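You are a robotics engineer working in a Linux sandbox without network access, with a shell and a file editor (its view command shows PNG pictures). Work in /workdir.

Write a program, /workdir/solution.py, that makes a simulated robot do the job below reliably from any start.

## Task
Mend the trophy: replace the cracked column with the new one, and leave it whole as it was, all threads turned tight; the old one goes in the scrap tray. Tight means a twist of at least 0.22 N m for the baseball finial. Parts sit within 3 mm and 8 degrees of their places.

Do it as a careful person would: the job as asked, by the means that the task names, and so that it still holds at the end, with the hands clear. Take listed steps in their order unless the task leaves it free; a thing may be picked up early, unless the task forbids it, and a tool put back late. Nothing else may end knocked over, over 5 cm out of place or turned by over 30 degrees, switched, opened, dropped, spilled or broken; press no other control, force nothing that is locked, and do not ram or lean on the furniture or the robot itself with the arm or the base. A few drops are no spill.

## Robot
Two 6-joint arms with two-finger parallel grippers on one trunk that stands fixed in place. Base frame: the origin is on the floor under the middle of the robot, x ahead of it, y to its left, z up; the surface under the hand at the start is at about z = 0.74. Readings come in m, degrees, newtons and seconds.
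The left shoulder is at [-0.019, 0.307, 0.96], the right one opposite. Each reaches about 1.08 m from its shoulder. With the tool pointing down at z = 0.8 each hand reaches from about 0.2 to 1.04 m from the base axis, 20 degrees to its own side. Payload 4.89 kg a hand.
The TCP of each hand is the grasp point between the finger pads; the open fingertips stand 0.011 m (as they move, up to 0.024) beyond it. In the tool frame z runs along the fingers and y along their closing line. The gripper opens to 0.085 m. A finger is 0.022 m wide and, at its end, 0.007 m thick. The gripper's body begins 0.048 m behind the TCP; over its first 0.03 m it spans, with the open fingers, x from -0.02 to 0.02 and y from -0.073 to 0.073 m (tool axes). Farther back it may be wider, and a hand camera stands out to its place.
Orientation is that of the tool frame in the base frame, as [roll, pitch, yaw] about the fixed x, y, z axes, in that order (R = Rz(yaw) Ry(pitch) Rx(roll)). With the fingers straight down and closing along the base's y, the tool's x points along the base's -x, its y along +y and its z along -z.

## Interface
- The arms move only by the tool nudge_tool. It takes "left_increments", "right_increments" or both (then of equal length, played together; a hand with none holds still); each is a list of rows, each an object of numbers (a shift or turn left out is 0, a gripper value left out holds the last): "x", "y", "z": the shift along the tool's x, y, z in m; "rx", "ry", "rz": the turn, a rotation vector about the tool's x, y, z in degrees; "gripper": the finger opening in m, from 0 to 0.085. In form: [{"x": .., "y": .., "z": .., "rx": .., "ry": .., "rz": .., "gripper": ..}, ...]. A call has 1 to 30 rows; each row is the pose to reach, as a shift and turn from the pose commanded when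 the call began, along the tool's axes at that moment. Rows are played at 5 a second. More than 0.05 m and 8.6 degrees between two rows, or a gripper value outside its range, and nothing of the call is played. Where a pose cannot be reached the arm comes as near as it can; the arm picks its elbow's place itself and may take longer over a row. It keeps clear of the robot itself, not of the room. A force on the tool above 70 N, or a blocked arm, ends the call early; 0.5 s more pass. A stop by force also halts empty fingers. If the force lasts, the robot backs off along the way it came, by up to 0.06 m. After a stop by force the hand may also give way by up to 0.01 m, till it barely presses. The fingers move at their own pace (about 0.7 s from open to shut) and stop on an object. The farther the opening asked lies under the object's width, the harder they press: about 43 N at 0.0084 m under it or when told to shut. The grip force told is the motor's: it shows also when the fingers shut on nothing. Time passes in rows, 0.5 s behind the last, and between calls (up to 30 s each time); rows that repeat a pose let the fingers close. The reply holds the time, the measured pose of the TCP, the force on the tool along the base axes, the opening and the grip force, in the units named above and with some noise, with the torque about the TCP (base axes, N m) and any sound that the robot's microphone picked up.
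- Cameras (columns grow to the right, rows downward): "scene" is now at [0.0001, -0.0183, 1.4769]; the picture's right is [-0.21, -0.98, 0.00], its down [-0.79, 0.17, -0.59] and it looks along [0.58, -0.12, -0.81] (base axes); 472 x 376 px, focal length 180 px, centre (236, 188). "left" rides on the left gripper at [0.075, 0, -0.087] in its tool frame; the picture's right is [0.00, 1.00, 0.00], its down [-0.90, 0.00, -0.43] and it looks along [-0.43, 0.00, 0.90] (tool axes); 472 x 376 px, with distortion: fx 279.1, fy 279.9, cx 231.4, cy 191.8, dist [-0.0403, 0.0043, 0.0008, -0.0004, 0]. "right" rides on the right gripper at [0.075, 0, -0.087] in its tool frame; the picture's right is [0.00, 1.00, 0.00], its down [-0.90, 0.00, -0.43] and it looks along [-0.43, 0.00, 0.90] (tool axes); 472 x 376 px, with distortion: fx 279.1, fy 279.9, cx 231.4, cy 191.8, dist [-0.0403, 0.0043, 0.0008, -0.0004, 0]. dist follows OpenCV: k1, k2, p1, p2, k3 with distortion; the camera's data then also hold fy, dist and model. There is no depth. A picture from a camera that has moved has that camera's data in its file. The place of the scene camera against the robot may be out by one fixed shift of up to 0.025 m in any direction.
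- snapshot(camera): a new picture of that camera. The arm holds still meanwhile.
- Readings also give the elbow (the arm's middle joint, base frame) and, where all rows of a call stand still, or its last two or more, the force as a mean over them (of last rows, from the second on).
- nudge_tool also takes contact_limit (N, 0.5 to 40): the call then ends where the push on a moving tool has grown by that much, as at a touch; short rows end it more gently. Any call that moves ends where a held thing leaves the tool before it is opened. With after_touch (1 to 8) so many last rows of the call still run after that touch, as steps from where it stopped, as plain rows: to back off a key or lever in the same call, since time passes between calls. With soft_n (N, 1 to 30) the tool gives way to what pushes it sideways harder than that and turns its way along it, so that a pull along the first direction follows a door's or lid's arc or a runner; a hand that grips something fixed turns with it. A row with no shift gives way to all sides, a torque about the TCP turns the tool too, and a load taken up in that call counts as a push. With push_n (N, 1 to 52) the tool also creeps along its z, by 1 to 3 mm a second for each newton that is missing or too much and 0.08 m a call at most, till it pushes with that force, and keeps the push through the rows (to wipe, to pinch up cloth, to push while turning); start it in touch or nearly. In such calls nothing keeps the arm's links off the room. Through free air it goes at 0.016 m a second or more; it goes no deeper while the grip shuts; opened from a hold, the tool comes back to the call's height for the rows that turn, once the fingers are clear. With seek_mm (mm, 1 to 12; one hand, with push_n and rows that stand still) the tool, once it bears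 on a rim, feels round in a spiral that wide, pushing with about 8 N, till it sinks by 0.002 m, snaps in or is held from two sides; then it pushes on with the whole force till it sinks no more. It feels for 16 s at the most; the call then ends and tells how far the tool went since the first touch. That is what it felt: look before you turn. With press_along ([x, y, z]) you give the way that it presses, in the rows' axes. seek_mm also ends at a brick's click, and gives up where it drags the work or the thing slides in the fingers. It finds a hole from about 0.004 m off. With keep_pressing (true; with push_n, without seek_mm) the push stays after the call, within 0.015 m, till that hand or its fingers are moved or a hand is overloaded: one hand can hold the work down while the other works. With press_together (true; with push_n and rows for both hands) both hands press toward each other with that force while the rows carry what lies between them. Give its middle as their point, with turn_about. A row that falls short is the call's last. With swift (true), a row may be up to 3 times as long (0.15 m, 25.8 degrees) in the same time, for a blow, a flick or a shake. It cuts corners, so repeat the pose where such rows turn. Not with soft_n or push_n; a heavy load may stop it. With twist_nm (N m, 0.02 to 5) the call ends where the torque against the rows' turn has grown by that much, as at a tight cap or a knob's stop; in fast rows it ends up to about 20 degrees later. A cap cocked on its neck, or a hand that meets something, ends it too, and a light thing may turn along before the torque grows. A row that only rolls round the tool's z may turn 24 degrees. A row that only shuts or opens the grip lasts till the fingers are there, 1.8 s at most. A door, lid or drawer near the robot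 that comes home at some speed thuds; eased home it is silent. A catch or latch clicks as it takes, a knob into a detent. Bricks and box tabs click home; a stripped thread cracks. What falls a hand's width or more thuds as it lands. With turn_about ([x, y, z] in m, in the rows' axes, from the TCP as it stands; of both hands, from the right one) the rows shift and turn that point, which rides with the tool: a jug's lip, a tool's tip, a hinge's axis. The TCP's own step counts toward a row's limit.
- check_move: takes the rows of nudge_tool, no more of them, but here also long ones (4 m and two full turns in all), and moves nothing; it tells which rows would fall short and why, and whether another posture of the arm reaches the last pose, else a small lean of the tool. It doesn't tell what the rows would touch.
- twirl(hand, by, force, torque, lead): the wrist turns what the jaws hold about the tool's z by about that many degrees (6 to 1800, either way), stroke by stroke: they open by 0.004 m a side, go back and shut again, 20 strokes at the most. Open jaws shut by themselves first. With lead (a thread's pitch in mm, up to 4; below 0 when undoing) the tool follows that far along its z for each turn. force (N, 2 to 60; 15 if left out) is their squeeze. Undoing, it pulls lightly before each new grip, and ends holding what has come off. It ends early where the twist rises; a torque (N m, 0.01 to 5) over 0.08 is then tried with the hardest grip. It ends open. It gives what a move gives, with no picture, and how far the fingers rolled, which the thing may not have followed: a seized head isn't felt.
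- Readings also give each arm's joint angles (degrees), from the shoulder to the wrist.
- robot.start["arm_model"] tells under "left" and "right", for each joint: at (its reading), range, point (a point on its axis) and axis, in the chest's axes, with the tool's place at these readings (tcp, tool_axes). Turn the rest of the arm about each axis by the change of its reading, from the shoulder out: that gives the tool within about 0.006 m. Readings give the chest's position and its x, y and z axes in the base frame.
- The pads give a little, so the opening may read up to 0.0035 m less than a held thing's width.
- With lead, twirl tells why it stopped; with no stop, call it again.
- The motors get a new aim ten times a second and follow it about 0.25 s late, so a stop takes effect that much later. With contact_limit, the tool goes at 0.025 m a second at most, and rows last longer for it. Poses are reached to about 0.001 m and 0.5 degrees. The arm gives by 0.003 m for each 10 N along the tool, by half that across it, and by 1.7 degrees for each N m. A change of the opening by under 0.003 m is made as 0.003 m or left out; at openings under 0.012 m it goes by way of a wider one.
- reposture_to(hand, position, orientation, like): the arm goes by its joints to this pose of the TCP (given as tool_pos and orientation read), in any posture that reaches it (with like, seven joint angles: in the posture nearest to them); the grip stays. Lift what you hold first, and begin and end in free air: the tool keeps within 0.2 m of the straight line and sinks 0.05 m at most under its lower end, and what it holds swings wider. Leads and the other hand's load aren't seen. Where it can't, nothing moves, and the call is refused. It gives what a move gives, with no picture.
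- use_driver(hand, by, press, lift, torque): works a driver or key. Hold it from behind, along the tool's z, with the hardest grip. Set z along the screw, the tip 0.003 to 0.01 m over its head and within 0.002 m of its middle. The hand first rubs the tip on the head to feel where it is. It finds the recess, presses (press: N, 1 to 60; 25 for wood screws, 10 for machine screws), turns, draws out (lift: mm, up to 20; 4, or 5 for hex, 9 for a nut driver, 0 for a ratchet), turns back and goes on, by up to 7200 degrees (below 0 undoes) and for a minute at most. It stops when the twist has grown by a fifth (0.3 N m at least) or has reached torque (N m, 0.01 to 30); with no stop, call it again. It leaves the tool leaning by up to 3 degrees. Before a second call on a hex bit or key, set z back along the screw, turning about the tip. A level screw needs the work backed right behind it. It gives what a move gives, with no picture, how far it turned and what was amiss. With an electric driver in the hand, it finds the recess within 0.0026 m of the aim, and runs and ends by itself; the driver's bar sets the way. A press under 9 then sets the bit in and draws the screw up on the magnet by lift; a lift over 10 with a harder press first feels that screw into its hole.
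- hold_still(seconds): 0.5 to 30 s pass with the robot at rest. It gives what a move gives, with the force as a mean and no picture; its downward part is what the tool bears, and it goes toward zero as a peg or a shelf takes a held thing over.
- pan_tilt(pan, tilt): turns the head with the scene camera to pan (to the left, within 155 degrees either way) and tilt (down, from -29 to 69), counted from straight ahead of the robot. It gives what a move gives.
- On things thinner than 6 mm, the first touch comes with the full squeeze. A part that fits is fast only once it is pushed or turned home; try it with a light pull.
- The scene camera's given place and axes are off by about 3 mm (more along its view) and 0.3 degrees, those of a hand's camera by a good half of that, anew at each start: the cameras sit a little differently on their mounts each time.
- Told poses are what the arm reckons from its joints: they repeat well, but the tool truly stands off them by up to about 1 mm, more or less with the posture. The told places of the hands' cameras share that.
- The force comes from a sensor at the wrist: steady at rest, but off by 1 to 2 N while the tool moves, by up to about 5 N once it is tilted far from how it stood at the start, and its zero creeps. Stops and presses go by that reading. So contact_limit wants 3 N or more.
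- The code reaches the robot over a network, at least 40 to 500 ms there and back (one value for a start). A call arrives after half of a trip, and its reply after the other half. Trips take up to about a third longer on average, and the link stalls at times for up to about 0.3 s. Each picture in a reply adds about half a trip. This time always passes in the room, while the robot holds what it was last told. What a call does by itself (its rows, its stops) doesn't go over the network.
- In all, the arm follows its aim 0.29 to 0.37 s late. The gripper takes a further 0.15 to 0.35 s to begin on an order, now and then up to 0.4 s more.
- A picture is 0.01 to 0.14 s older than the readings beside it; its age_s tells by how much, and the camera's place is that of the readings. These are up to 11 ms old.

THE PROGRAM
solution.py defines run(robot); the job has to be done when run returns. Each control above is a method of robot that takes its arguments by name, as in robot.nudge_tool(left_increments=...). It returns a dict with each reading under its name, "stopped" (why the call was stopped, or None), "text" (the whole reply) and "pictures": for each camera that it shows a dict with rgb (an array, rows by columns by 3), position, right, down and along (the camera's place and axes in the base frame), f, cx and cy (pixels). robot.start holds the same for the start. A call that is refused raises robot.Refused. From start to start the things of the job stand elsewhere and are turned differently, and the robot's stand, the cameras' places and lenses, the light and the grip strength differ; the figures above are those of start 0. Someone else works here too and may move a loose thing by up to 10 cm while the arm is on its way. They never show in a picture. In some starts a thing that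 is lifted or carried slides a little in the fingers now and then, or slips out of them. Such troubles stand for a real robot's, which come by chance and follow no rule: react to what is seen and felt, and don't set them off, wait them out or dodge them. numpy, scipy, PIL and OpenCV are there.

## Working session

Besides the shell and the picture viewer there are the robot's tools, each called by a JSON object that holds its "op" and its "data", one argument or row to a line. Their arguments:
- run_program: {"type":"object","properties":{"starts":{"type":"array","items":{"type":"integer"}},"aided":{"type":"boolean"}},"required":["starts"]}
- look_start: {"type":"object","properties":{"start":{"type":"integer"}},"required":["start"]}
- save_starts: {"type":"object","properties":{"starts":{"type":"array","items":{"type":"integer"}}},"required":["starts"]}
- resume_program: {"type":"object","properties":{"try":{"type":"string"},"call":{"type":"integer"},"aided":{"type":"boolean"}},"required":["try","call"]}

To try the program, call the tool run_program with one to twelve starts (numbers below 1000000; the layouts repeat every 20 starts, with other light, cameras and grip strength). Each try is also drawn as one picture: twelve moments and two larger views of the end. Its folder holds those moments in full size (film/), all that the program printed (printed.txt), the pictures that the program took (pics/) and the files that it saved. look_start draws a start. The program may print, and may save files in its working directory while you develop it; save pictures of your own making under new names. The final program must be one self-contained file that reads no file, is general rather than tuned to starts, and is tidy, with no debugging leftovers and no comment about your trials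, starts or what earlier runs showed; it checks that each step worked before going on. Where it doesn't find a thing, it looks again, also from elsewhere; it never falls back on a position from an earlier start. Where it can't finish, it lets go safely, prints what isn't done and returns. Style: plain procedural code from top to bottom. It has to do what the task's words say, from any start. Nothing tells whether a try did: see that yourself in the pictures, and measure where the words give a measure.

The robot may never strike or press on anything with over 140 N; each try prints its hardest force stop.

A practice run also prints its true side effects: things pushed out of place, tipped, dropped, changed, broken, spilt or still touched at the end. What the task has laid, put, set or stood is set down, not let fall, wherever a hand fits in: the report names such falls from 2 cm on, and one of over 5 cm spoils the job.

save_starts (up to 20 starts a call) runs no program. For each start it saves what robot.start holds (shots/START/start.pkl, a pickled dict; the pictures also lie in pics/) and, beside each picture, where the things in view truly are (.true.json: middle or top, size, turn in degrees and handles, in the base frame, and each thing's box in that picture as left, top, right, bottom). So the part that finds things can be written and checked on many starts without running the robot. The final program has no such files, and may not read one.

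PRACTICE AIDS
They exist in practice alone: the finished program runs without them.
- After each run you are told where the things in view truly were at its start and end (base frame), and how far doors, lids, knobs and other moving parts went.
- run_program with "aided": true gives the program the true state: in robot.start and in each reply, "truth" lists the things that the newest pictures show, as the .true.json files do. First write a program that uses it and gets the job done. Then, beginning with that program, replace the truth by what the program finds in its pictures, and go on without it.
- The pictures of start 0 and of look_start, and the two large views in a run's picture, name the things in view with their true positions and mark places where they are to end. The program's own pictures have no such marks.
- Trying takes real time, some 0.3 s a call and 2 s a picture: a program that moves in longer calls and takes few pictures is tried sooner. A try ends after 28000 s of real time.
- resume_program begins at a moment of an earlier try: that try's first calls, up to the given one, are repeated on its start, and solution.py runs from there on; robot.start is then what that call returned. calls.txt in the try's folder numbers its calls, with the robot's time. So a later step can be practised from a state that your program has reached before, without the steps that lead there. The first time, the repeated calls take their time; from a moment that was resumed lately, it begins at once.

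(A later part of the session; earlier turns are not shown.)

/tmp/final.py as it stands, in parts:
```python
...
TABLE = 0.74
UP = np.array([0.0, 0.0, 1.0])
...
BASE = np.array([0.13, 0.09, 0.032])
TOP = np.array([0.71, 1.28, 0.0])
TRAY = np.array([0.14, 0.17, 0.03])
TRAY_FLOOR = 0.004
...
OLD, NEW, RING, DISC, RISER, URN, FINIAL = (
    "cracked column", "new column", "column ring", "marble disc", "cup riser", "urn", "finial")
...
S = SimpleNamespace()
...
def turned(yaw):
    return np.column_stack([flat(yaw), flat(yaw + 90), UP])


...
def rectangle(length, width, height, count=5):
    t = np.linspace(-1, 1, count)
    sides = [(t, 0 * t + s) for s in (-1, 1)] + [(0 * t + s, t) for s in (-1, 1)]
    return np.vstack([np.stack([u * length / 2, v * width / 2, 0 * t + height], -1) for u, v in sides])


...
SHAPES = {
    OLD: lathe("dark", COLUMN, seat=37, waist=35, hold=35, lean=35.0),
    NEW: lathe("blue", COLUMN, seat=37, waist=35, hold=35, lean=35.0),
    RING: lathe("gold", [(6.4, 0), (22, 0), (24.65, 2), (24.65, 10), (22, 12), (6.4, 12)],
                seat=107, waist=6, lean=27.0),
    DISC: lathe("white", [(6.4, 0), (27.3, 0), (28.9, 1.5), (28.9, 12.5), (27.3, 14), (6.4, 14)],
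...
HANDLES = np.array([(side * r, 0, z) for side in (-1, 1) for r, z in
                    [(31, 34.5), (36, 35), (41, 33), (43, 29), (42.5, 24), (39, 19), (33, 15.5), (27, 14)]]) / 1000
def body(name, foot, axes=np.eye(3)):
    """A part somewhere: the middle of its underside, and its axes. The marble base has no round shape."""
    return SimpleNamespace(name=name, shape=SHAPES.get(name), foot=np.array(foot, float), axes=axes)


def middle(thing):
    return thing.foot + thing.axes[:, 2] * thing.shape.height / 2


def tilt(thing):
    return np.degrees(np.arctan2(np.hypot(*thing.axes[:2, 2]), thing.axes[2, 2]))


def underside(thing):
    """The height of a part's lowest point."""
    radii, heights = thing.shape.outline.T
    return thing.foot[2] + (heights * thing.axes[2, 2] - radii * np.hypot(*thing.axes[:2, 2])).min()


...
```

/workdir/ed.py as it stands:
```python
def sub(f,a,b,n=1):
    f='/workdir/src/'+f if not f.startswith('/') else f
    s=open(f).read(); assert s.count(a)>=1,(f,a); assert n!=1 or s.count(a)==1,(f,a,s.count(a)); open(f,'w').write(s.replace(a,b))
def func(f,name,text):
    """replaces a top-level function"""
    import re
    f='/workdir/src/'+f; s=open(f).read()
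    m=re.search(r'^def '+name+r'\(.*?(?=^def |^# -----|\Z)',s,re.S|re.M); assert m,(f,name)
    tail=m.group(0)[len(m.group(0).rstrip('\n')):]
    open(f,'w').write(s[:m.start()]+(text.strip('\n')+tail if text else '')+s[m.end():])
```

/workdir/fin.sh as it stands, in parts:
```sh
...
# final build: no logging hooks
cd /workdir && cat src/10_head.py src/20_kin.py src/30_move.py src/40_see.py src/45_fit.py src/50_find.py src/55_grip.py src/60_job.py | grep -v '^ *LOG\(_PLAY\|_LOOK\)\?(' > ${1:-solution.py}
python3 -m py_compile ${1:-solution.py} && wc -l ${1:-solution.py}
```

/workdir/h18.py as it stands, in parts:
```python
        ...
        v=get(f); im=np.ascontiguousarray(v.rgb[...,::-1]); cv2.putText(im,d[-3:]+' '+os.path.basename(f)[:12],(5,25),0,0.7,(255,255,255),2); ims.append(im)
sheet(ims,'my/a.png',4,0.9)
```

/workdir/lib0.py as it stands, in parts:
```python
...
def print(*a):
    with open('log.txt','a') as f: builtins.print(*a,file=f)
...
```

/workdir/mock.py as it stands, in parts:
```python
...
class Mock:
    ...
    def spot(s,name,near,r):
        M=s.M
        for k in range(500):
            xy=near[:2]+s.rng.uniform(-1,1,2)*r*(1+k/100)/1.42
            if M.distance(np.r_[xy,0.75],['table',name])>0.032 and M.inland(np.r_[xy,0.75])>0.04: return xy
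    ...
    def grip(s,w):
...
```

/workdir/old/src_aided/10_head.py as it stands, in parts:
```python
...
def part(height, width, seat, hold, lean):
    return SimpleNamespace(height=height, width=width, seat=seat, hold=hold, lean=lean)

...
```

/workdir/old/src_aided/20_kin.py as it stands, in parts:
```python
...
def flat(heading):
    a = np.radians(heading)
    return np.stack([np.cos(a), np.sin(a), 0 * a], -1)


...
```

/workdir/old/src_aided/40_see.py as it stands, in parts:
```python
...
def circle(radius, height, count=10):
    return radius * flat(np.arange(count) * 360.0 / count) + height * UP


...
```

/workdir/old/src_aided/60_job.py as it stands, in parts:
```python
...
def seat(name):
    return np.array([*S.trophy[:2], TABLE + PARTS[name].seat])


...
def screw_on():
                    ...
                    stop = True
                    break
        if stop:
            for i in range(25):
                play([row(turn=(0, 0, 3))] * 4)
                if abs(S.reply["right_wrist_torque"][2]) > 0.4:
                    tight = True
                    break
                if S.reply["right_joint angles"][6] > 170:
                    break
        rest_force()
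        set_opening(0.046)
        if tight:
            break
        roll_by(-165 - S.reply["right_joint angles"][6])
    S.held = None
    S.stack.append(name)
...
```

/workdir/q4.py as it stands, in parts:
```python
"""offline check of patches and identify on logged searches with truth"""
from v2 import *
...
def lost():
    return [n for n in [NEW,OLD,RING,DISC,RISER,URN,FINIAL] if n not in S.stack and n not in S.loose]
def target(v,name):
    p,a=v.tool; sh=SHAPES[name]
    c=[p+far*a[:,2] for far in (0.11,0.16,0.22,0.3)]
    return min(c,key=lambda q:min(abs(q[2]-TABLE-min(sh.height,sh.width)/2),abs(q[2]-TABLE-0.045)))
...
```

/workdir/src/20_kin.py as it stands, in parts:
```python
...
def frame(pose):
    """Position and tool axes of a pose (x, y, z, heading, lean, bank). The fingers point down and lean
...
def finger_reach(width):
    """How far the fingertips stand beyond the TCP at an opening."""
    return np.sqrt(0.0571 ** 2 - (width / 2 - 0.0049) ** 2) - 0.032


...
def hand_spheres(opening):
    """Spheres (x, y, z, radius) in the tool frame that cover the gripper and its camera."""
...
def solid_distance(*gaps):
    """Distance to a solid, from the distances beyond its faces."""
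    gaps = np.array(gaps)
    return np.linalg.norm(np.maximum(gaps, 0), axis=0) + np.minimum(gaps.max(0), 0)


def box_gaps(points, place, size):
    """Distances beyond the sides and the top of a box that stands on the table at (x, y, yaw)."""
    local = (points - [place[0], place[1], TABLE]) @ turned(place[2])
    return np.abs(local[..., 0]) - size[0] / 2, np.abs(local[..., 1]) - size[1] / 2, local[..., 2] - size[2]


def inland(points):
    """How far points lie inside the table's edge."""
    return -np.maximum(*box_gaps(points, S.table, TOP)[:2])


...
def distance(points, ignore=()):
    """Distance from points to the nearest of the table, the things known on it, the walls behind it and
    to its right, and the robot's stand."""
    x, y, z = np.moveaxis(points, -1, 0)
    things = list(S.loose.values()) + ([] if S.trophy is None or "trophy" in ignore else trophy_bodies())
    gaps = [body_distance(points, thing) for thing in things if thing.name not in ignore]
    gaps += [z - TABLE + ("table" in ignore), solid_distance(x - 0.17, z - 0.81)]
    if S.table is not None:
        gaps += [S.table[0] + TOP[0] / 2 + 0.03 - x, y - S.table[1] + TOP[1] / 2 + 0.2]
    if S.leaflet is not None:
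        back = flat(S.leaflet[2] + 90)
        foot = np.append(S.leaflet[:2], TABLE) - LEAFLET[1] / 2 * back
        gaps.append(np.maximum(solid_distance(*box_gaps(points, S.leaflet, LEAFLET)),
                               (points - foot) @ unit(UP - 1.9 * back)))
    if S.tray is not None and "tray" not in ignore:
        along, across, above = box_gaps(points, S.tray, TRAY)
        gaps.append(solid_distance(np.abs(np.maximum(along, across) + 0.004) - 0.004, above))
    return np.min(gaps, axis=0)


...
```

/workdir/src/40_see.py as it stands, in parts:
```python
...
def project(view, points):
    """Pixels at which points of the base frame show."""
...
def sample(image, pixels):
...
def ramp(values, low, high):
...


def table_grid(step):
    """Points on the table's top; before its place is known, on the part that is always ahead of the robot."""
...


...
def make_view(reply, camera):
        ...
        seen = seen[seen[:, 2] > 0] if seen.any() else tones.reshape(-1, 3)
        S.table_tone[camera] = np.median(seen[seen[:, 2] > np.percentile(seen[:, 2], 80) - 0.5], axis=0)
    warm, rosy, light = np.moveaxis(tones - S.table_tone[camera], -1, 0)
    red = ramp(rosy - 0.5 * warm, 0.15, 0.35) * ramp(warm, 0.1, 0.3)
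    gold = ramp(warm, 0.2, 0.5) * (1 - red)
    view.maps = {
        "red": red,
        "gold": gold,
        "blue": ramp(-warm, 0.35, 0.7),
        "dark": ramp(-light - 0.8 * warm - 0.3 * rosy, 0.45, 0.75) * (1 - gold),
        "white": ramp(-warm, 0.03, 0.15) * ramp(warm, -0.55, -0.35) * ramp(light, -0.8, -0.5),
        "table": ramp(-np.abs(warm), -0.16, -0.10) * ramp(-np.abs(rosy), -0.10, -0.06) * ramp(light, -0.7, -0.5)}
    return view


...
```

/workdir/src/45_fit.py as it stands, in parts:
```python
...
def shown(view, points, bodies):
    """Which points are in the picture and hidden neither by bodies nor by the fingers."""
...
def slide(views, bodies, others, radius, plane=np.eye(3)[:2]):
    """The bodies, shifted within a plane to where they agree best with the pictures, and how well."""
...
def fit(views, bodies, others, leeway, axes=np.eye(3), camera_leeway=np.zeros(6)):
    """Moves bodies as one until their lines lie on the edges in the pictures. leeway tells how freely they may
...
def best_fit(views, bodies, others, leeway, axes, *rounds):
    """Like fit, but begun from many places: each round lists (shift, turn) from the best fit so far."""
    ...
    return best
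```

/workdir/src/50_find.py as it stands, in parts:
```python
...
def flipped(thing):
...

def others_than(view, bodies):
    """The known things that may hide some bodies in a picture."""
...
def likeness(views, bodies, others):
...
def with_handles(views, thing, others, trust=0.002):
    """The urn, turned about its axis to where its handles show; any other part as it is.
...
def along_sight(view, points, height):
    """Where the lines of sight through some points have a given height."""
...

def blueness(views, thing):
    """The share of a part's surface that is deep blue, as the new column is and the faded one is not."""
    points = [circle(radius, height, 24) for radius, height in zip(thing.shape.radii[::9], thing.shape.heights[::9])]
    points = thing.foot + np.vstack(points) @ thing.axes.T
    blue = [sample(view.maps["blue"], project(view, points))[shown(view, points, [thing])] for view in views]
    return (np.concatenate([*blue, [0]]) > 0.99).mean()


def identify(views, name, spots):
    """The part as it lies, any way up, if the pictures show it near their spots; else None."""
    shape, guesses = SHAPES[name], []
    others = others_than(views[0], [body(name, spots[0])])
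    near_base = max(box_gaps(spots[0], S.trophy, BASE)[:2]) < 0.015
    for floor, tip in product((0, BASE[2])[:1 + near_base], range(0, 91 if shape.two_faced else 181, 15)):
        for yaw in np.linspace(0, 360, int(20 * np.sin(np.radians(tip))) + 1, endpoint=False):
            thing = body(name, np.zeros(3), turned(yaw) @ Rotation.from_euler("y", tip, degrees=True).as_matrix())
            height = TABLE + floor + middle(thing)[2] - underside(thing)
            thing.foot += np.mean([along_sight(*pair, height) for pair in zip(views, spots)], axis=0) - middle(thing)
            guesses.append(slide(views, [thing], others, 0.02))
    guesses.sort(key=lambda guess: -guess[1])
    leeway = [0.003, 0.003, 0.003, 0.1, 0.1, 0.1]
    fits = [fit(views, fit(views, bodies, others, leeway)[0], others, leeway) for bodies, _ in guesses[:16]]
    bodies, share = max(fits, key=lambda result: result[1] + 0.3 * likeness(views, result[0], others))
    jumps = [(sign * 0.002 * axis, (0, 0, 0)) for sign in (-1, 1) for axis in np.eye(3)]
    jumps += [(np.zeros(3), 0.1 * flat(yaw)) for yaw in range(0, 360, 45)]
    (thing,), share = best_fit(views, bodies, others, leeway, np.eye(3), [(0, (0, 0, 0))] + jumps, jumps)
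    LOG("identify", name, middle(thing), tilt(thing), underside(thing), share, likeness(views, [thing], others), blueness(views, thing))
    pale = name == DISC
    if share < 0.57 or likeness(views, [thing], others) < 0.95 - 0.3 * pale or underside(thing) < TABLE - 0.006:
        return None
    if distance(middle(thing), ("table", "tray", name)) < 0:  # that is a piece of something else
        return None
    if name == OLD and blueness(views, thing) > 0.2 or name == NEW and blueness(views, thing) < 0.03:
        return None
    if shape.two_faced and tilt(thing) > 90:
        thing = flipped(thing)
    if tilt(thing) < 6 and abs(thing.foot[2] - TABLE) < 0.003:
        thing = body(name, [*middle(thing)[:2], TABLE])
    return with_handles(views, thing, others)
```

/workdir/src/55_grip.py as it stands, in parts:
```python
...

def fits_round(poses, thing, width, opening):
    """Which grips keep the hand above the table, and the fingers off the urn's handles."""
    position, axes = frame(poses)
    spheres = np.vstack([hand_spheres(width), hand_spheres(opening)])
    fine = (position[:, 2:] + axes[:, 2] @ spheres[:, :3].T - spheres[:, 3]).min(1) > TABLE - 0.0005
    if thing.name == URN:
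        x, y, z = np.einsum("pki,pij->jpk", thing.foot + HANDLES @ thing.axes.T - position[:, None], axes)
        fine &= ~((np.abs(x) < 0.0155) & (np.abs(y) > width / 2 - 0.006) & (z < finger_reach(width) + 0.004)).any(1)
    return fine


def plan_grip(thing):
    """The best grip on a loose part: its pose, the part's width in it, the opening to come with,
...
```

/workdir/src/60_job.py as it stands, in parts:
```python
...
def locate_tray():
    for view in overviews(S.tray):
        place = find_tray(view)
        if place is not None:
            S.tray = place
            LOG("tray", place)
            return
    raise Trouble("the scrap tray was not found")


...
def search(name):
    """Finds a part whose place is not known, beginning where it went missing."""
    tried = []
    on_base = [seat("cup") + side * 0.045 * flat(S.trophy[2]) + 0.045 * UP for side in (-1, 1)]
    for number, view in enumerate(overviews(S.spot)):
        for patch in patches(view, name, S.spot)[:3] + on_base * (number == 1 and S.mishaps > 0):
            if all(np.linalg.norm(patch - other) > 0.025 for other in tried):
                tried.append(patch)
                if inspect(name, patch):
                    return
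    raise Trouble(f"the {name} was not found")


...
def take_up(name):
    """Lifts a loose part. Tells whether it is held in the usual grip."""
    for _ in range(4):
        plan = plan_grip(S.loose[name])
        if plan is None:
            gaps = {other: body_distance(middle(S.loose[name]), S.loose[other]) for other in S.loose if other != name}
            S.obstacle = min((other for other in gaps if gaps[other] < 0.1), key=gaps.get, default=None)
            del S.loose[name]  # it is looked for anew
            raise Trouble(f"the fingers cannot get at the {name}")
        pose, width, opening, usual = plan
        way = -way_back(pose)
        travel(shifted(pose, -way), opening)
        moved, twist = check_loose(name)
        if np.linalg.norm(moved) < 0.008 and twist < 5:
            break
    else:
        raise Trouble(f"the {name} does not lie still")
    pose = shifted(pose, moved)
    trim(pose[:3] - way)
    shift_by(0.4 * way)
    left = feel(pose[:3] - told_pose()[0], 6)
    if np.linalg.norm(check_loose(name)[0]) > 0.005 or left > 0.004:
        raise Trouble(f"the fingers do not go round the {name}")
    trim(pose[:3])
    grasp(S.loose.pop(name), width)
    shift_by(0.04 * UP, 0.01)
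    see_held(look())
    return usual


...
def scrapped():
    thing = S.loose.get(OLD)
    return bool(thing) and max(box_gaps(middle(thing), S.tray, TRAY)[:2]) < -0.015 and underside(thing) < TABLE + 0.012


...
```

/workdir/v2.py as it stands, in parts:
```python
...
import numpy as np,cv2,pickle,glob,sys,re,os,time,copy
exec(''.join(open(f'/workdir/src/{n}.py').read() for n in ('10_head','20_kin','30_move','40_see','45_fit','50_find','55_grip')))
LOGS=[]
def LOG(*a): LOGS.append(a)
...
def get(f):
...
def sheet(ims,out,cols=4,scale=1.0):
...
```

```bash
cd /workdir; python3 - <<'E'
from ed import *
func('50_find.py','patches','''
def on_base(points, margin=0.0):
    return np.maximum(*box_gaps(points, S.trophy, BASE)[:2]) < margin


def patches(view, name, spot):
    """Places where a picture shows a part's colour that no known thing accounts for; first those that are
    of the right size and near a spot."""
    shape, step, found = SHAPES[name], 0.004, []
    rest = min(shape.height, shape.width) / 2
    grid = table_grid(step) + rest * UP
    pixels = project(view, grid)
    colour = sample(view.maps[shape.colour], pixels) * (inland(grid) > 0.005)
    colour *= ((grid - view.position) @ view.axes[:, 2] > 0.05) & (pixels[..., 1] < 0.58 * view.size[1])  # no fingers
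    stands_out = on_base(along_sight(view, grid, TABLE + BASE[2]), 0.002) & (shape.colour != "white")
    for height, also in product(np.arange(TABLE, min(TABLE + 0.28, view.position[2]), 0.012), ((), ("base",))):
        left = (colour > 0.4) & (stands_out == bool(also))
        colour[left] *= distance(along_sight(view, grid[left], height), ("table", "walls", "tray", name, *also)) > 0.006
    angles = step ** 2 * (view.position[2] - TABLE - rest) / np.linalg.norm(grid - view.position, axis=-1) ** 3
    for level in (0.4, 0.9):
        mask = cv2.morphologyEx((colour > level).astype(np.uint8), cv2.MORPH_CLOSE, np.ones((3, 3), np.uint8))
        count, labels = cv2.connectedComponents(cv2.morphologyEx(mask, cv2.MORPH_OPEN, np.ones((3, 3), np.uint8)))
        for patch in (labels == label for label in range(1, count)):
            place = np.average(grid[patch], 0, angles[patch])
            raised = along_sight(view, place, place[2] + BASE[2])
            place = raised if on_base(raised) else place
            area = angles[patch].sum() * ((place - view.position) ** 2).sum()
            size = area / (shape.width * max(shape.width, shape.height))
            if 0.1 < size < 3 and all(np.linalg.norm(place - other) > 0.02 for _, other in found):
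                found.append((abs(np.log(size / 0.8)) + 4 * np.linalg.norm((place - spot)[:2]), place))
    return [place for _, place in sorted(found, key=lambda item: item[0])]
''')
func('50_find.py','blueness','''
def deep_blue(views, thing, others):
    """Whether a column is deep blue, as the new one is and the faded one is not."""
    points = thing.foot + np.vstack([circle(0.012, height, 12) for height in thing.shape.heights[::9]]) @ thing.axes.T
    deep = [sample(view.maps["deep blue"], project(view, points))[shown(view, points, others)] for view in views]
    LOG("deep", np.concatenate([*deep, [0]]).mean())
    return np.concatenate([*deep, [0]]).mean() > 0.2
''')
func('50_find.py','identify','''
def identify(views, name, spots):
    """The part as it lies, any way up, if the pictures show it near their spots; else None."""
    shape, guesses = SHAPES[name], []
    others = others_than(views[0], [body(name, spots[0])])
    in_tray = max(box_gaps(spots[-1], S.tray, TRAY)[:2]) < 0
    floors = [TRAY_FLOOR * in_tray] + [BASE[2]] * any(on_base(spot, 0.02) for spot in spots)
    for floor, tip in product(floors, range(0, 91 if shape.two_faced else 181, 15)):
        tries = []
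        for yaw in np.linspace(0, 360, int(20 * np.sin(np.radians(tip))) + 1, endpoint=False):
            thing = body(name, np.zeros(3), turned(yaw) @ Rotation.from_euler("y", tip, degrees=True).as_matrix())
            height = TABLE + floor + middle(thing)[2] - underside(thing)
            thing.foot += np.mean([along_sight(*pair, height) for pair in zip(views, spots)], axis=0) - middle(thing)
            tries.append(slide(views, [thing], others, 0.02))
        tries.sort(key=lambda guess: -guess[1])
        guesses += [(bodies, score + 0.3 * (rank == 0)) for rank, (bodies, score) in enumerate(tries)]
    guesses.sort(key=lambda guess: -guess[1])
    leeway = [0.003, 0.003, 0.003, 0.1, 0.1, 0.1]
    def misplaced(thing):
        return underside(thing) < TABLE - 0.006 or distance(middle(thing), ("table", "walls", "tray", name)) < 0
    fits = [fit(views, fit(views, bodies, others, leeway)[0], others, leeway) for bodies, _ in guesses[:24]]
    bodies, share = max(fits, key=lambda result: result[1] + 0.3 * likeness(views, result[0], others)
                        - misplaced(result[0][0]))
    jumps = [(sign * 0.002 * axis, (0, 0, 0)) for sign in (-1, 1) for axis in np.eye(3)]
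    jumps += [(np.zeros(3), 0.1 * flat(yaw)) for yaw in range(0, 360, 45)]
    (thing,), share = best_fit(views, bodies, others, leeway, np.eye(3), [(0, (0, 0, 0))] + jumps, jumps)
    LOG("identify", name, middle(thing), tilt(thing), underside(thing), share, likeness(views, [thing], others))
    if share < 0.57 or likeness(views, [thing], others) < (0.65 if name == DISC else 0.95) or misplaced(thing):
        return None
    if name in (OLD, NEW) and deep_blue(views, thing, others) != (name == NEW):
        return None
    if shape.two_faced and tilt(thing) > 90:
        thing = flipped(thing)
    if tilt(thing) < 6 and abs(thing.foot[2] - TABLE - floors[0]) < 0.003:
        thing = body(name, [*middle(thing)[:2], TABLE + floors[0]])
    return with_handles(views, thing, others)
''')
sub('40_see.py','''        "blue": ramp(-warm, 0.35, 0.7),
''','''        "blue": ramp(-warm, 0.35, 0.7),
        "deep blue": ramp(-warm, 0.95, 1.15),
''')
sub('20_kin.py','''    if S.table is not None:
        gaps += [S.table[0]''','''    if S.table is not None and "walls" not in ignore:
        gaps += [S.table[0]''')
sub('60_job.py','''    on_base = [seat("cup")''','''    ledges = [seat("cup")''')
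sub('60_job.py','''[:3] + on_base * (number == 1 and S.mishaps > 0):''','''[:3] + ledges * (number == 1 and S.mishaps > 0):''')
E
cat > q5.py <<'E'
"""offline check of patches on search overviews with truth"""
from v2 import *
from q4 import lost
from collections import Counter
C=Counter(); extra=0
for d in sum([sorted(glob.glob('runs/'+p)) for p in sys.argv[1:]],[]):
    for f in sorted(glob.glob(d+'/*_search.look_at*.pkl')):
        v=get(f)
        if not lost(): continue
        name=lost()[0]; t=v.T.get(name)
        ps=patches(v,name,S.spot)
        rank=None
        if t:
            c=np.array(t['centre']); px=project(v,c)
            if not (10<px[0]<462 and 10<px[1]<0.56*376): t=None
            else:
                r=[i for i,p in enumerate(ps) if np.linalg.norm(p-c)<0.045]; rank=r[0] if r else -1
        extra+=min(len(ps),3)-(rank is not None and 0<=rank<3)
        C[rank]+=1
        if rank not in (None,0): print(f[5:].split('_search')[0],name,'rank',rank,t['centre'],t['tilt'],len(ps))
print(C,'false patches',extra)
E
export OMP_NUM_THREADS=1 OPENBLAS_NUM_THREADS=1; time python3 q5.py '026_*' '024_*' '017_*'; sed 's#/workdir/src/#/workdir/old/src_026/#' v2.py > v2old.py; sed 's/from v2 /from v2old /' q4.py > q4old.py; sed 's/from v2 /from v2old /; s/from q4 /from q4old /' q5.py > q5old.py; python3 q5old.py '026_*' '024_*' '017_*' | tail -1
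```

```text
026_start402/060 marble disc rank -1 [0.486, 0.028, 0.798] 90 5
026_start402/067 marble disc rank -1 [0.486, 0.028, 0.798] 90 5
026_start402/074 marble disc rank -1 [0.486, 0.028, 0.798] 90 6
026_start402/082 marble disc rank -1 [0.486, 0.028, 0.798] 90 1
026_start402/095 marble disc rank -1 [0.486, 0.028, 0.798] 90 2
026_start402/100 marble disc rank -1 [0.486, 0.028, 0.798] 90 5
026_start406/012 finial rank -1 [0.616, -0.02, 0.757] 81 0
026_start406/065 finial rank 2 [0.436, 0.344, 0.766] 141 3
026_start411/085 marble disc rank 1 [0.389, 0.19, 0.751] 180 6
026_start415/052 cup riser rank -1 [0.557, -0.195, 0.788] 105 0
026_start415/067 cup riser rank -1 [0.557, -0.195, 0.788] 105 0
026_start415/082 cup riser rank -1 [0.557, -0.195, 0.788] 105 0
026_start417/028 finial rank -1 [0.929, -0.465, 0.756] 79 0
024_start210/064 urn rank -1 [0.265, -0.473, 0.024] 180 1
024_start210/073 urn rank -1 [0.265, -0.473, 0.024] 180 0
024_start210/088 urn rank -1 [0.265, -0.473, 0.024] 180 0
024_start210/103 urn rank -1 [0.265, -0.473, 0.024] 180 0
017_start33/005 new column rank -1 [0.383, -0.331, 0.775] 0 0
Counter({None: 221, 0: 146, -1: 16, 2: 1, 1: 1}) false patches 102
Counter({None: 221, 0: 116, -1: 46, 1: 1, 2: 1}) false patches 67
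real	0m27.269s
user	0m25.690s
sys	0m0.750s
```

```bash
cd /workdir; export OMP_NUM_THREADS=1 OPENBLAS_NUM_THREADS=1; python3 q5old.py '017_*' '026_start406'| tail -5; cat > q6.py <<'E'
from v2 import *
from q4 import lost
ims=[]
for p in sys.argv[1:]:
    f=glob.glob('runs/'+p+'_*.pkl')[0]; v=get(f); name=lost()[0]
    im=np.ascontiguousarray(v.rgb[...,::-1]).copy()
    for q in patches(v,name,S.spot): cv2.circle(im,tuple(int(x) for x in project(v,q)),6,(0,255,0),1)
    t=v.T.get(name)
    if t: cv2.circle(im,tuple(int(x) for x in project(v,np.array(t['centre']))),12,(0,0,255),1)
    cv2.putText(im,p+' '+name,(5,15),0,0.5,(255,255,255),1); ims.append(im); print(p,S.table,t and inland(np.array(t['centre'])))
sheet(ims,'my/a.png',3,1.1)
E
python3 q6.py 017_start33/005 026_start406/012 026_start417/028 026_start415/052 026_start402/060 026_start406/065; (python3 q4.py '026_*' > my/q4_after.txt 2>&1 &)
```

```text
017_start33/005 new column rank -1 [0.383, -0.331, 0.775] 0 0
026_start406/012 finial rank -1 [0.616, -0.02, 0.757] 81 0
Counter({0: 29, None: 9, -1: 2}) false patches 7
017_start33/005 [ 0.56457419 -0.14495449  0.        ] 0.1734258118408707
026_start406/012 [ 0.61194418 -0.04430889  0.        ] 0.35094418064914523
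026_start417/028 [ 0.57127938 -0.15338946  0.        ] -0.0027206221176683254
026_start415/052 [ 0.61195184 -0.19050237  0.        ] 0.3000481626350947
026_start402/060 [ 0.56418031 -0.09007491  0.        ] 0.2768196864980691
026_start406/065 [ 0.61194418 -0.04430889  0.        ] 0.17905581935085474
```

View /workdir/my/a.png

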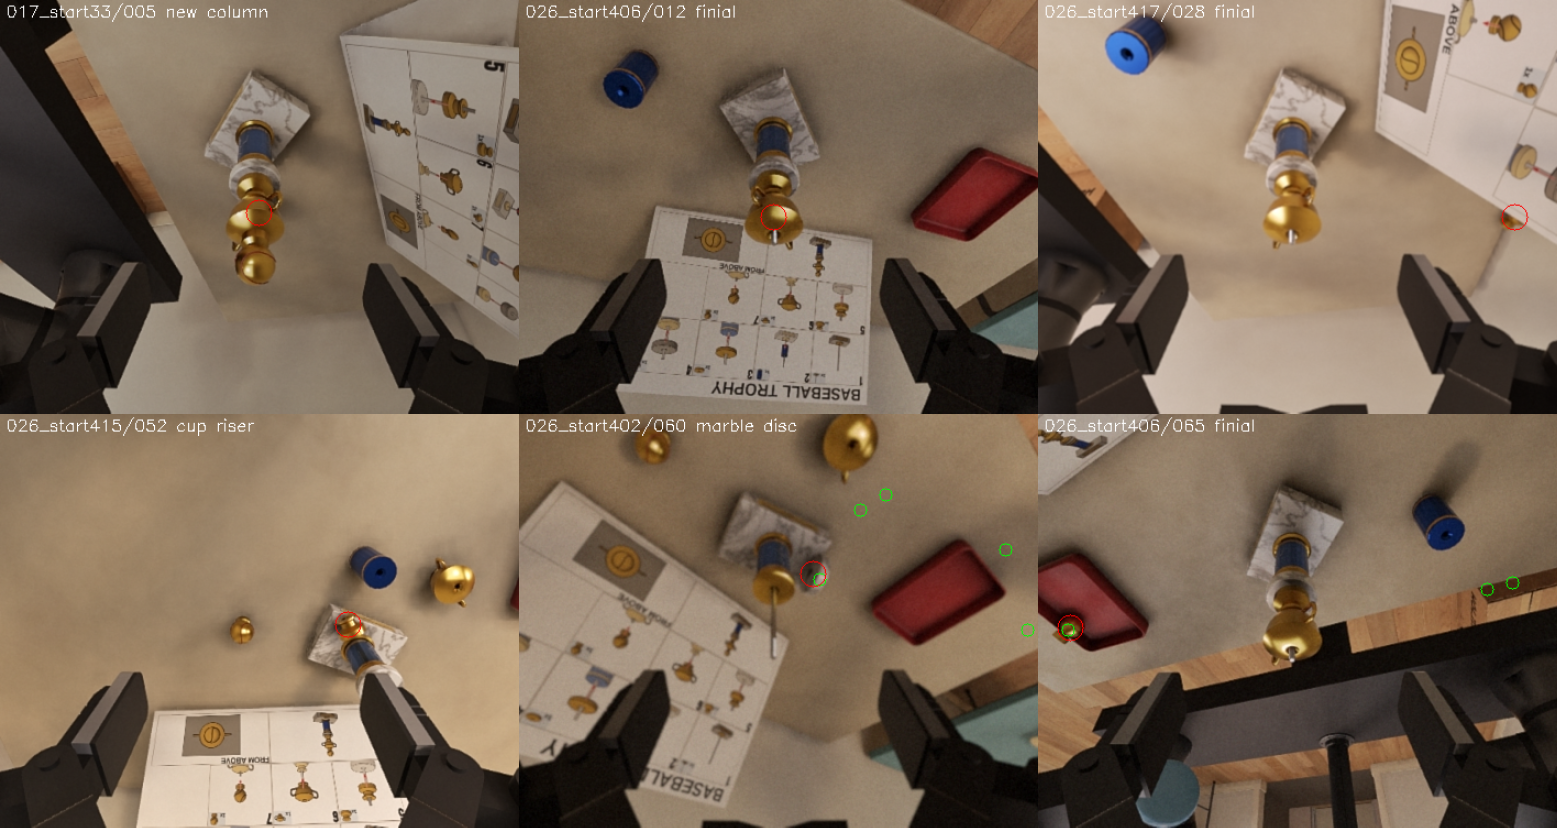

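```bash
cd /workdir; sleep 420; cat my/q4_after.txt | grep -v " none " | cut -c1-130
```

```text
126
026_start401/035 column ring    ok    d 0.017 true tilt 180 err 0.4 tilt 0 | 0.98 1.90  6s
026_start401/052 column ring    ok    d 0.025 true tilt 180 err 1.4 tilt 1 | 0.93 1.80  9s
026_start401/067 column ring    ok    d 0.025 true tilt 180 err 1.0 tilt 1 | 0.91 1.81  8s
026_start401/082 column ring    ok    d 0.025 true tilt 180 err 1.0 tilt 1 | 0.91 1.81  8s
026_start402/033 marble disc    ok    d 0.002 true tilt 180 err 0.5 tilt 0 | 0.67 1.38  8s
026_start402/047 marble disc    FALSE d 9.000 true tilt None err None tilt 0 | 0.73 1.47  8s
026_start402/072 marble disc    ok    d 0.018 true tilt 90 err 1.4 tilt 90 | 0.63 0.98  13s
026_start402/107 marble disc    ok    d 0.019 true tilt 90 err 1.2 tilt 90 | 0.62 0.96  10s
026_start402/146 marble disc    FALSE d 9.000 true tilt None err None tilt 0 | 0.74 1.32  7s
026_start402/163 marble disc    ok    d 0.010 true tilt 180 err 0.3 tilt 0 | 0.69 1.33  7s
026_start404/025 finial         ok    d 0.012 true tilt 0 err 1.9 tilt 0 | 0.90 1.40  9s
026_start405/039 cracked column ok    d 0.006 true tilt 90 err 0.7 tilt 90 | 0.88 1.31  7s
026_start405/056 cracked column ok    d 0.008 true tilt 90 err 0.6 tilt 90 | 0.88 1.17  8s
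026_start405/073 cracked column ok    d 0.007 true tilt 90 err 0.8 tilt 90 | 0.87 1.31  6s
026_start406/014 finial         ok    d 0.002 true tilt 81 err 0.7 tilt 81 | 0.91 1.76  10s
026_start406/031 finial         ok    d 0.005 true tilt 82 err 0.2 tilt 83 | 0.90 1.76  8s
026_start406/048 finial         ok    d 0.019 true tilt 81 err 0.9 tilt 80 | 0.90 1.72  9s
026_start406/066 finial         ok    d 0.044 true tilt 141 err 0.6 tilt 142 | 0.90 1.47  8s
026_start406/072 finial         ok    d 0.031 true tilt 141 err 1.1 tilt 141 | 0.93 1.41  9s
026_start406/084 finial         ok    d 0.002 true tilt 78 err 0.1 tilt 78 | 0.87 1.73  9s
026_start406/101 finial         ok    d 0.004 true tilt 81 err 0.7 tilt 81 | 0.92 1.76  9s
026_start408/025 cup riser      ok    d 0.008 true tilt 105 err 0.5 tilt 106 | 0.87 1.71  11s
026_start408/054 cup riser      ok    d 0.008 true tilt 105 err 0.5 tilt 106 | 0.80 1.21  10s
026_start408/058 cup riser      ok    d 0.011 true tilt 105 err 0.8 tilt 106 | 0.85 1.15  10s
026_start408/063 cup riser      ok    d 0.010 true tilt 105 err 0.6 tilt 105 | 0.83 1.17  11s
026_start408/071 cup riser      ok    d 0.002 true tilt 0 err 0.6 tilt 0 | 0.89 1.71  10s
026_start408/085 cup riser      ok    d 0.014 true tilt 0 err 0.0 tilt 0 | 0.88 1.60  10s
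026_start408/099 cup riser      ok    d 0.010 true tilt 0 err 0.6 tilt 0 | 0.86 1.64  9s
026_start408/118 cup riser      ok    d 0.009 true tilt 105 err 0.5 tilt 105 | 0.85 1.63  10s
026_start409/025 cup riser      ok    d 0.012 true tilt 0 err 1.0 tilt 0 | 0.91 1.44  10s
026_start409/040 cup riser      ok    d 0.003 true tilt 0 err 0.5 tilt 0 | 0.92 1.45  10s
026_start409/054 cup riser      ok    d 0.009 true tilt 105 err 1.0 tilt 105 | 0.89 1.62  10s
026_start409/064 cup riser      ok    d 0.005 true tilt 105 err 1.0 tilt 106 | 0.91 1.70  10s
026_start409/083 cup riser      ok    d 0.012 true tilt 105 err 1.2 tilt 105 | 0.84 1.15  11s
026_start409/102 cup riser      ok    d 0.003 true tilt 0 err 1.3 tilt 0 | 0.88 1.68  11s
026_start411/014 new column     ok    d 0.018 true tilt 0 err 0.9 tilt 0 | 0.82 1.40  7s
026_start411/037 marble disc    FALSE d 9.000 true tilt None err None tilt 0 | 0.82 1.44  9s
026_start411/059 marble disc    ok    d 0.003 true tilt 180 err 0.7 tilt 0 | 0.86 1.49  8s
026_start411/088 marble disc    ok    d 0.008 true tilt 180 err 0.4 tilt 0 | 0.90 1.56  8s
026_start411/102 marble disc    ok    d 0.005 true tilt 0 err 0.3 tilt 0 | 0.75 1.55  8s
```

```bash
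cd /workdir; ps aux | grep "q4.py" | grep -v grep | wc -l; grep -v " none " my/q4_after.txt | cut -c1-130 | tail -22; sed -n '/^def patches/,/^def deep_blue/p' src/50_find.py
```

```text
0
026_start411/037 marble disc    FALSE d 9.000 true tilt None err None tilt 0 | 0.82 1.44  9s
026_start411/059 marble disc    ok    d 0.003 true tilt 180 err 0.7 tilt 0 | 0.86 1.49  8s
026_start411/088 marble disc    ok    d 0.008 true tilt 180 err 0.4 tilt 0 | 0.90 1.56  8s
026_start411/102 marble disc    ok    d 0.005 true tilt 0 err 0.3 tilt 0 | 0.75 1.55  8s
026_start411/131 marble disc    ok    d 0.046 true tilt 43 err 0.6 tilt 43 | 0.84 1.49  7s
026_start411/141 marble disc    ok    d 0.016 true tilt 0 err 0.2 tilt 0 | 0.82 1.59  8s
026_start411/154 marble disc    ok    d 0.007 true tilt 2 err 0.7 tilt 2 | 0.75 1.35  8s
026_start412/024 cup riser      ok    d 0.008 true tilt 0 err 0.5 tilt 0 | 0.91 1.12  10s
026_start412/041 cup riser      ok    d 0.007 true tilt 0 err 0.4 tilt 0 | 0.90 1.13  11s
026_start412/058 cup riser      ok    d 0.008 true tilt 0 err 0.6 tilt 0 | 0.90 1.12  8s
026_start415/024 cup riser      ok    d 0.008 true tilt 0 err 0.7 tilt 0 | 0.88 1.60  10s
026_start415/030 cup riser      ok    d 0.002 true tilt 0 err 0.3 tilt 0 | 0.87 1.63  11s
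026_start415/045 cup riser      ok    d 0.038 true tilt 105 err 0.7 tilt 105 | 0.90 1.59  15s
026_start415/060 cup riser      ok    d 0.035 true tilt 105 err 0.7 tilt 105 | 0.90 1.56  18s
026_start415/075 cup riser      ok    d 0.035 true tilt 105 err 0.7 tilt 105 | 0.91 1.58  15s
026_start419/013 finial         ok    d 0.003 true tilt 82 err 0.6 tilt 82 | 0.89 1.73  8s
026_start419/031 finial         ok    d 0.016 true tilt 82 err 0.9 tilt 82 | 0.91 1.79  8s
026_start419/060 finial         ok    d 0.006 true tilt 81 err 0.4 tilt 81 | 0.94 1.36  9s
026_start419/072 finial         ok    d 0.010 true tilt 77 err 2.0 tilt 58 | 0.81 1.19  10s
026_start419/084 finial         ok    d 0.007 true tilt 78 err 5.0 tilt 56 | 0.82 1.17  10s
026_start419/096 finial         ok    d 0.010 true tilt 79 err 3.5 tilt 52 | 0.83 1.22  9s
Counter({'none': 69, 'ok': 54, 'FALSE': 3})
def patches(view, name, spot):
    """Places where a picture shows a part's colour that no known thing accounts for; first those that are
    of the right size and near a spot."""
    shape, step, found = SHAPES[name], 0.004, []
    rest = min(shape.height, shape.width) / 2
    grid = table_grid(step) + rest * UP
    pixels = project(view, grid)
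    colour = sample(view.maps[shape.colour], pixels) * (inland(grid) > 0.005)
    colour *= ((grid - view.position) @ view.axes[:, 2] > 0.05) & (pixels[..., 1] < 0.58 * view.size[1])  # no fingers
    stands_out = on_base(along_sight(view, grid, TABLE + BASE[2]), 0.002) & (shape.colour != "white")
    for height, also in product(np.arange(TABLE, min(TABLE + 0.28, view.position[2]), 0.012), ((), ("base",))):
        left = (colour > 0.4) & (stands_out == bool(also))
        colour[left] *= distance(along_sight(view, grid[left], height), ("table", "walls", "tray", name, *also)) > 0.006
    angles = step ** 2 * (view.position[2] - TABLE - rest) / np.linalg.norm(grid - view.position, axis=-1) ** 3
    for level in (0.4, 0.9):
        mask = cv2.morphologyEx((colour > level).astype(np.uint8), cv2.MORPH_CLOSE, np.ones((3, 3), np.uint8))
        count, labels = cv2.connectedComponents(cv2.morphologyEx(mask, cv2.MORPH_OPEN, np.ones((3, 3), np.uint8)))
        for patch in (labels == label for label in range(1, count)):
            place = np.average(grid[patch], 0, angles[patch])
            raised = along_sight(view, place, place[2] + BASE[2])
            place = raised if on_base(raised) else place
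            area = angles[patch].sum() * ((place - view.position) ** 2).sum()
            size = area / (shape.width * max(shape.width, shape.height))
            if 0.1 < size < 3 and all(np.linalg.norm(place - other) > 0.02 for _, other in found):
                found.append((abs(np.log(size / 0.8)) + 4 * np.linalg.norm((place - spot)[:2]), place))
    return [place for _, place in sorted(found, key=lambda item: item[0])]


def deep_blue(views, thing, others):
```

```bash
cd /workdir; python3 - <<'E'
from ed import *
sub('50_find.py','''    pixels = project(view, grid)
    colour = sample(view.maps[shape.colour], pixels) * (inland(grid) > 0.005)
''','''    pixels, behind = project(view, grid), along_sight(view, grid, TABLE)
    behind[..., 0] = np.minimum(behind[..., 0], S.table[0])  # past the far edge there is the wall, and no floor
    colour = sample(view.maps[shape.colour], pixels) * (inland(behind) > 0.015)
''')
E
export OMP_NUM_THREADS=1 OPENBLAS_NUM_THREADS=1; python3 q5.py '026_*' '024_*' '017_*' | tail -12
cat > q7.py <<'E'
from v2 import *
ims=[]
for p in sys.argv[1:]:
    f=glob.glob('runs/'+p+'_*.pkl')[0]; v=get(f)
    im=np.ascontiguousarray(v.rgb[...,::-1]).copy()
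    for m,h in ((0,TRAY[2]),(-0.016,TRAY[2])):
        pts=rectangle(TRAY[0]+m,TRAY[1]+m,h,30)@turned(S.tray[2]).T+[*S.tray[:2],TABLE]
        for q in project(v,pts): cv2.circle(im,(int(q[0]),int(q[1])),1,(0,255,0),-1)
    cv2.putText(im,p,(5,15),0,0.5,(255,255,255),1); ims.append(im); t=v.T.get('scrap tray'); print(p,S.tray.round(3),t and (t['centre'],t['yaw'],t['size']))
sheet(ims,'my/a.png',3,1.1)
E
python3 q7.py 026_start419/060 026_start419/072 026_start419/073 026_start404/025 026_start411/088 026_start412/024
```

```text
026_start406/012 finial rank -1 [0.616, -0.02, 0.757] 81 0
026_start411/085 marble disc rank 1 [0.389, 0.19, 0.751] 180 5
026_start415/052 cup riser rank -1 [0.557, -0.195, 0.788] 105 0
026_start415/067 cup riser rank -1 [0.557, -0.195, 0.788] 105 0
026_start415/082 cup riser rank -1 [0.557, -0.195, 0.788] 105 0
026_start417/028 finial rank -1 [0.929, -0.465, 0.756] 79 0
024_start210/064 urn rank -1 [0.265, -0.473, 0.024] 180 0
024_start210/073 urn rank -1 [0.265, -0.473, 0.024] 180 0
024_start210/088 urn rank -1 [0.265, -0.473, 0.024] 180 0
024_start210/103 urn rank -1 [0.265, -0.473, 0.024] 180 0
017_start33/005 new column rank -1 [0.383, -0.331, 0.775] 0 0
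Counter({None: 221, 0: 147, -1: 16, 1: 1}) false patches 81
026_start419/060 [ 0.509  0.137 91.5  ] ([0.514, 0.141, 0.755], -89.0, [0.14, 0.17, 0.03])
026_start419/072 [ 0.509  0.137 91.5  ] ([0.514, -0.389, 0.772], 132.0, [0.14, 0.17, 0.03])
026_start419/073 [ 0.509  0.137 91.5  ] ([0.514, -0.389, 0.772], 132.0, [0.14, 0.17, 0.03])
026_start404/025 [ 0.462  0.183 90.5  ] ([0.46, 0.19, 0.755], -90.0, [0.14, 0.17, 0.03])
026_start411/088 [ 0.409  0.188 89.5  ] ([0.41, 0.189, 0.755], -90.0, [0.14, 0.17, 0.03])
026_start412/024 [ 0.464  0.038 14.5  ] ([0.467, 0.046, 0.755], -166.0, [0.14, 0.17, 0.03])
```

View /workdir/my/a.png

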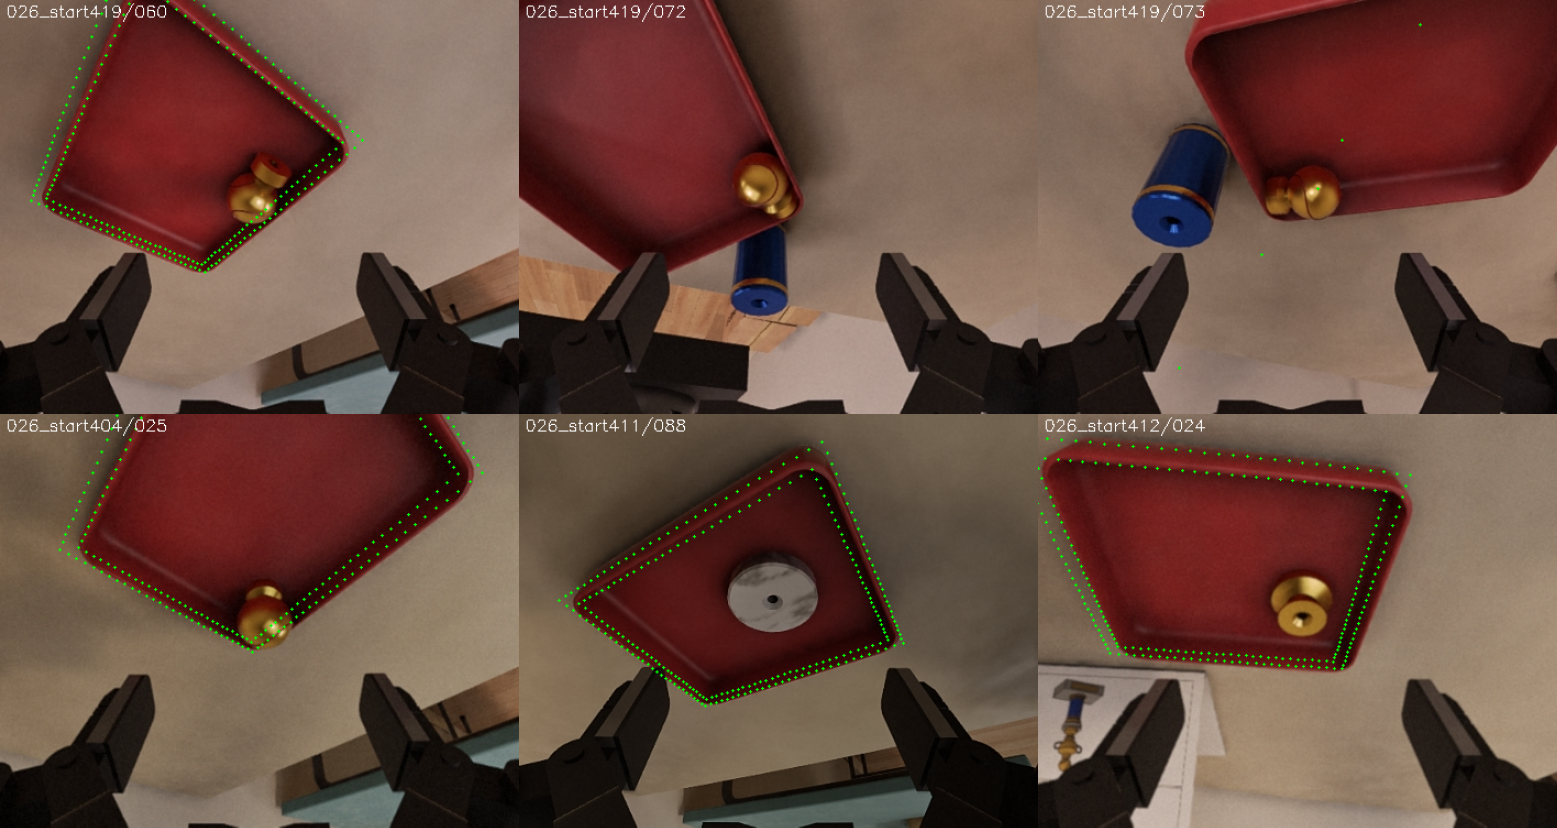

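```bash
cd /workdir; python3 - <<'E'
from ed import *
func('55_grip.py','fits_round','''
def fits_round(poses, thing, width, opening):
    """Which grips let the fingers shut without meeting the table, another thing or the urn's handles."""
    position, axes = frame(poses)
    spheres = np.vstack([hand_spheres(between) for between in np.linspace(width, opening, 3)])
    points = position[:, None] + np.einsum("pij,kj->pki", axes, spheres[:, :3])
    fine = (distance(points, [thing.name]) - spheres[:, 3]).min(1) > -0.0005
    if thing.name == URN:
        x, y, z = np.einsum("pki,pij->jpk", thing.foot + HANDLES @ thing.axes.T - position[:, None], axes)
        fine &= ~((np.abs(x) < 0.0155) & (np.abs(y) > width / 2 - 0.006) & (z < finger_reach(width) + 0.004)).any(1)
    return fine
''')
sub('20_kin.py','''def inland(points):
    """How far points lie inside the table's edge."""
    return -np.maximum(*box_gaps(points, S.table, TOP)[:2])
''','''def beside(points, place, size):
    """How far points lie outside the outline of such a box."""
    return np.maximum(*box_gaps(points, place, size)[:2])


def inland(points):
    """How far points lie inside the table's edge."""
    return -beside(points, S.table, TOP)
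''')
sub('20_kin.py','''        along, across, above = box_gaps(points, S.tray, TRAY)
        gaps.append(solid_distance(np.abs(np.maximum(along, across) + 0.004) - 0.004, above))
''','''        outside = beside(points, S.tray, TRAY)
        gaps += [solid_distance(np.abs(outside + 0.002) - 0.002, z - TABLE - TRAY[2]),
                 z - TABLE - TRAY_FLOOR * (outside < 0) + ("table" in ignore)]
''')
sub('50_find.py','''def on_base(points, margin=0.0):
    return np.maximum(*box_gaps(points, S.trophy, BASE)[:2]) < margin


''','')
sub('50_find.py','''on_base(along_sight(view, grid, TABLE + BASE[2]), 0.002) & (shape.colour != "white")''','''(beside(along_sight(view, grid, TABLE + BASE[2]), S.trophy, BASE) < 0.002) & (name != DISC)''')
sub('50_find.py','''    stands_out = (beside''','''    over_base = (beside''')
sub('50_find.py','''(stands_out == bool(also))''','''(over_base == bool(also))''')
sub('50_find.py','''raised if on_base(raised) else place''','''raised if beside(raised, S.trophy, BASE) < 0 else place''')
sub('50_find.py','''    in_tray = max(box_gaps(spots[-1], S.tray, TRAY)[:2]) < 0
    floors = [TRAY_FLOOR * in_tray] + [BASE[2]] * any(on_base(spot, 0.02) for spot in spots)
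''','''    floors = [TRAY_FLOOR * (beside(spots[-1], S.tray, TRAY) < 0)]
    floors += [BASE[2]] * any(beside(spot, S.trophy, BASE) < 0.02 for spot in spots)
''')
sub('60_job.py','''max(box_gaps(middle(thing), S.tray, TRAY)[:2]) < -0.015''','''beside(middle(thing), S.tray, TRAY) < -0.015''')
sub('60_job.py','''    """Lifts a loose part. Tells whether it is held in the usual grip."""
''','''    """Lifts a loose part. Tells whether it is held in the usual grip."""
    if beside(middle(S.loose[name]), S.tray, TRAY) < 0.05:
        locate_tray()
''')
E
cat > q8.py <<'E'
"""plan_grip on identified hard cases"""
from v2 import *
from q4 import lost,target
for p in sys.argv[1:]:
    d,n=p.split('/'); fs=[glob.glob('runs/%s/%03d_*.pkl'%(d,int(n)+k))[0] for k in (0,1)]
    v1=get(fs[0]); v2=get(fs[1]); name=lost()[0]; spot=target(v1,name); spots=[]
    t=v2.T.get('scrap tray') or v1.T.get('scrap tray')
    if t: S.tray=np.array([*t['centre'][:2],t['yaw']])
    for v in (v1,v2):
        nearby=[q for q in patches(v,name,spot) if np.linalg.norm(q-spot)<0.07]
        spot=nearby[0] if nearby else spot; spots.append(spot)
    thing=identify([v1,v2],name,spots)
    if thing is None: print(p,'not identified'); continue
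    S.loose[name]=thing; S.reply.setdefault('right_joint angles',[0]*7); LOGS.clear(); t0=time.time(); plan=plan_grip(thing)
    print(p,name,middle(thing).round(3),round(tilt(thing)),'beside tray %.3f'%beside(middle(thing),S.tray,TRAY),'->',[np.round(x,3).tolist() if not isinstance(x,str) else x for x in LOGS[-1][2:]],'%.1fs'%(time.time()-t0),flush=True)
E
export OMP_NUM_THREADS=1 OPENBLAS_NUM_THREADS=1; python3 q8.py 026_start401/052 026_start402/072 026_start404/025 026_start405/039 026_start406/066 026_start406/084 026_start408/054 026_start409/083 026_start411/088 026_start411/131 026_start412/024 026_start415/045 026_start419/060
```

```text
Traceback (most recent call last):
  File "/workdir/q8.py", line 15, in <module>
    print(p,name,middle(thing).round(3),round(tilt(thing)),'beside tray %.3f'%beside(middle(thing),S.tray,TRAY),'->',[np.round(x,3).tolist() if not isinstance(x,str) else x for x in LOGS[-1][2:]],'%.1fs'%(time.time()-t0),flush=True)
                                                                                                                      ~~~~~~~~^^^^^
numpy._core._exceptions._UFuncOutputCastingError: Cannot cast ufunc 'multiply' output from dtype('float64') to dtype('bool') with casting rule 'same_kind'
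```

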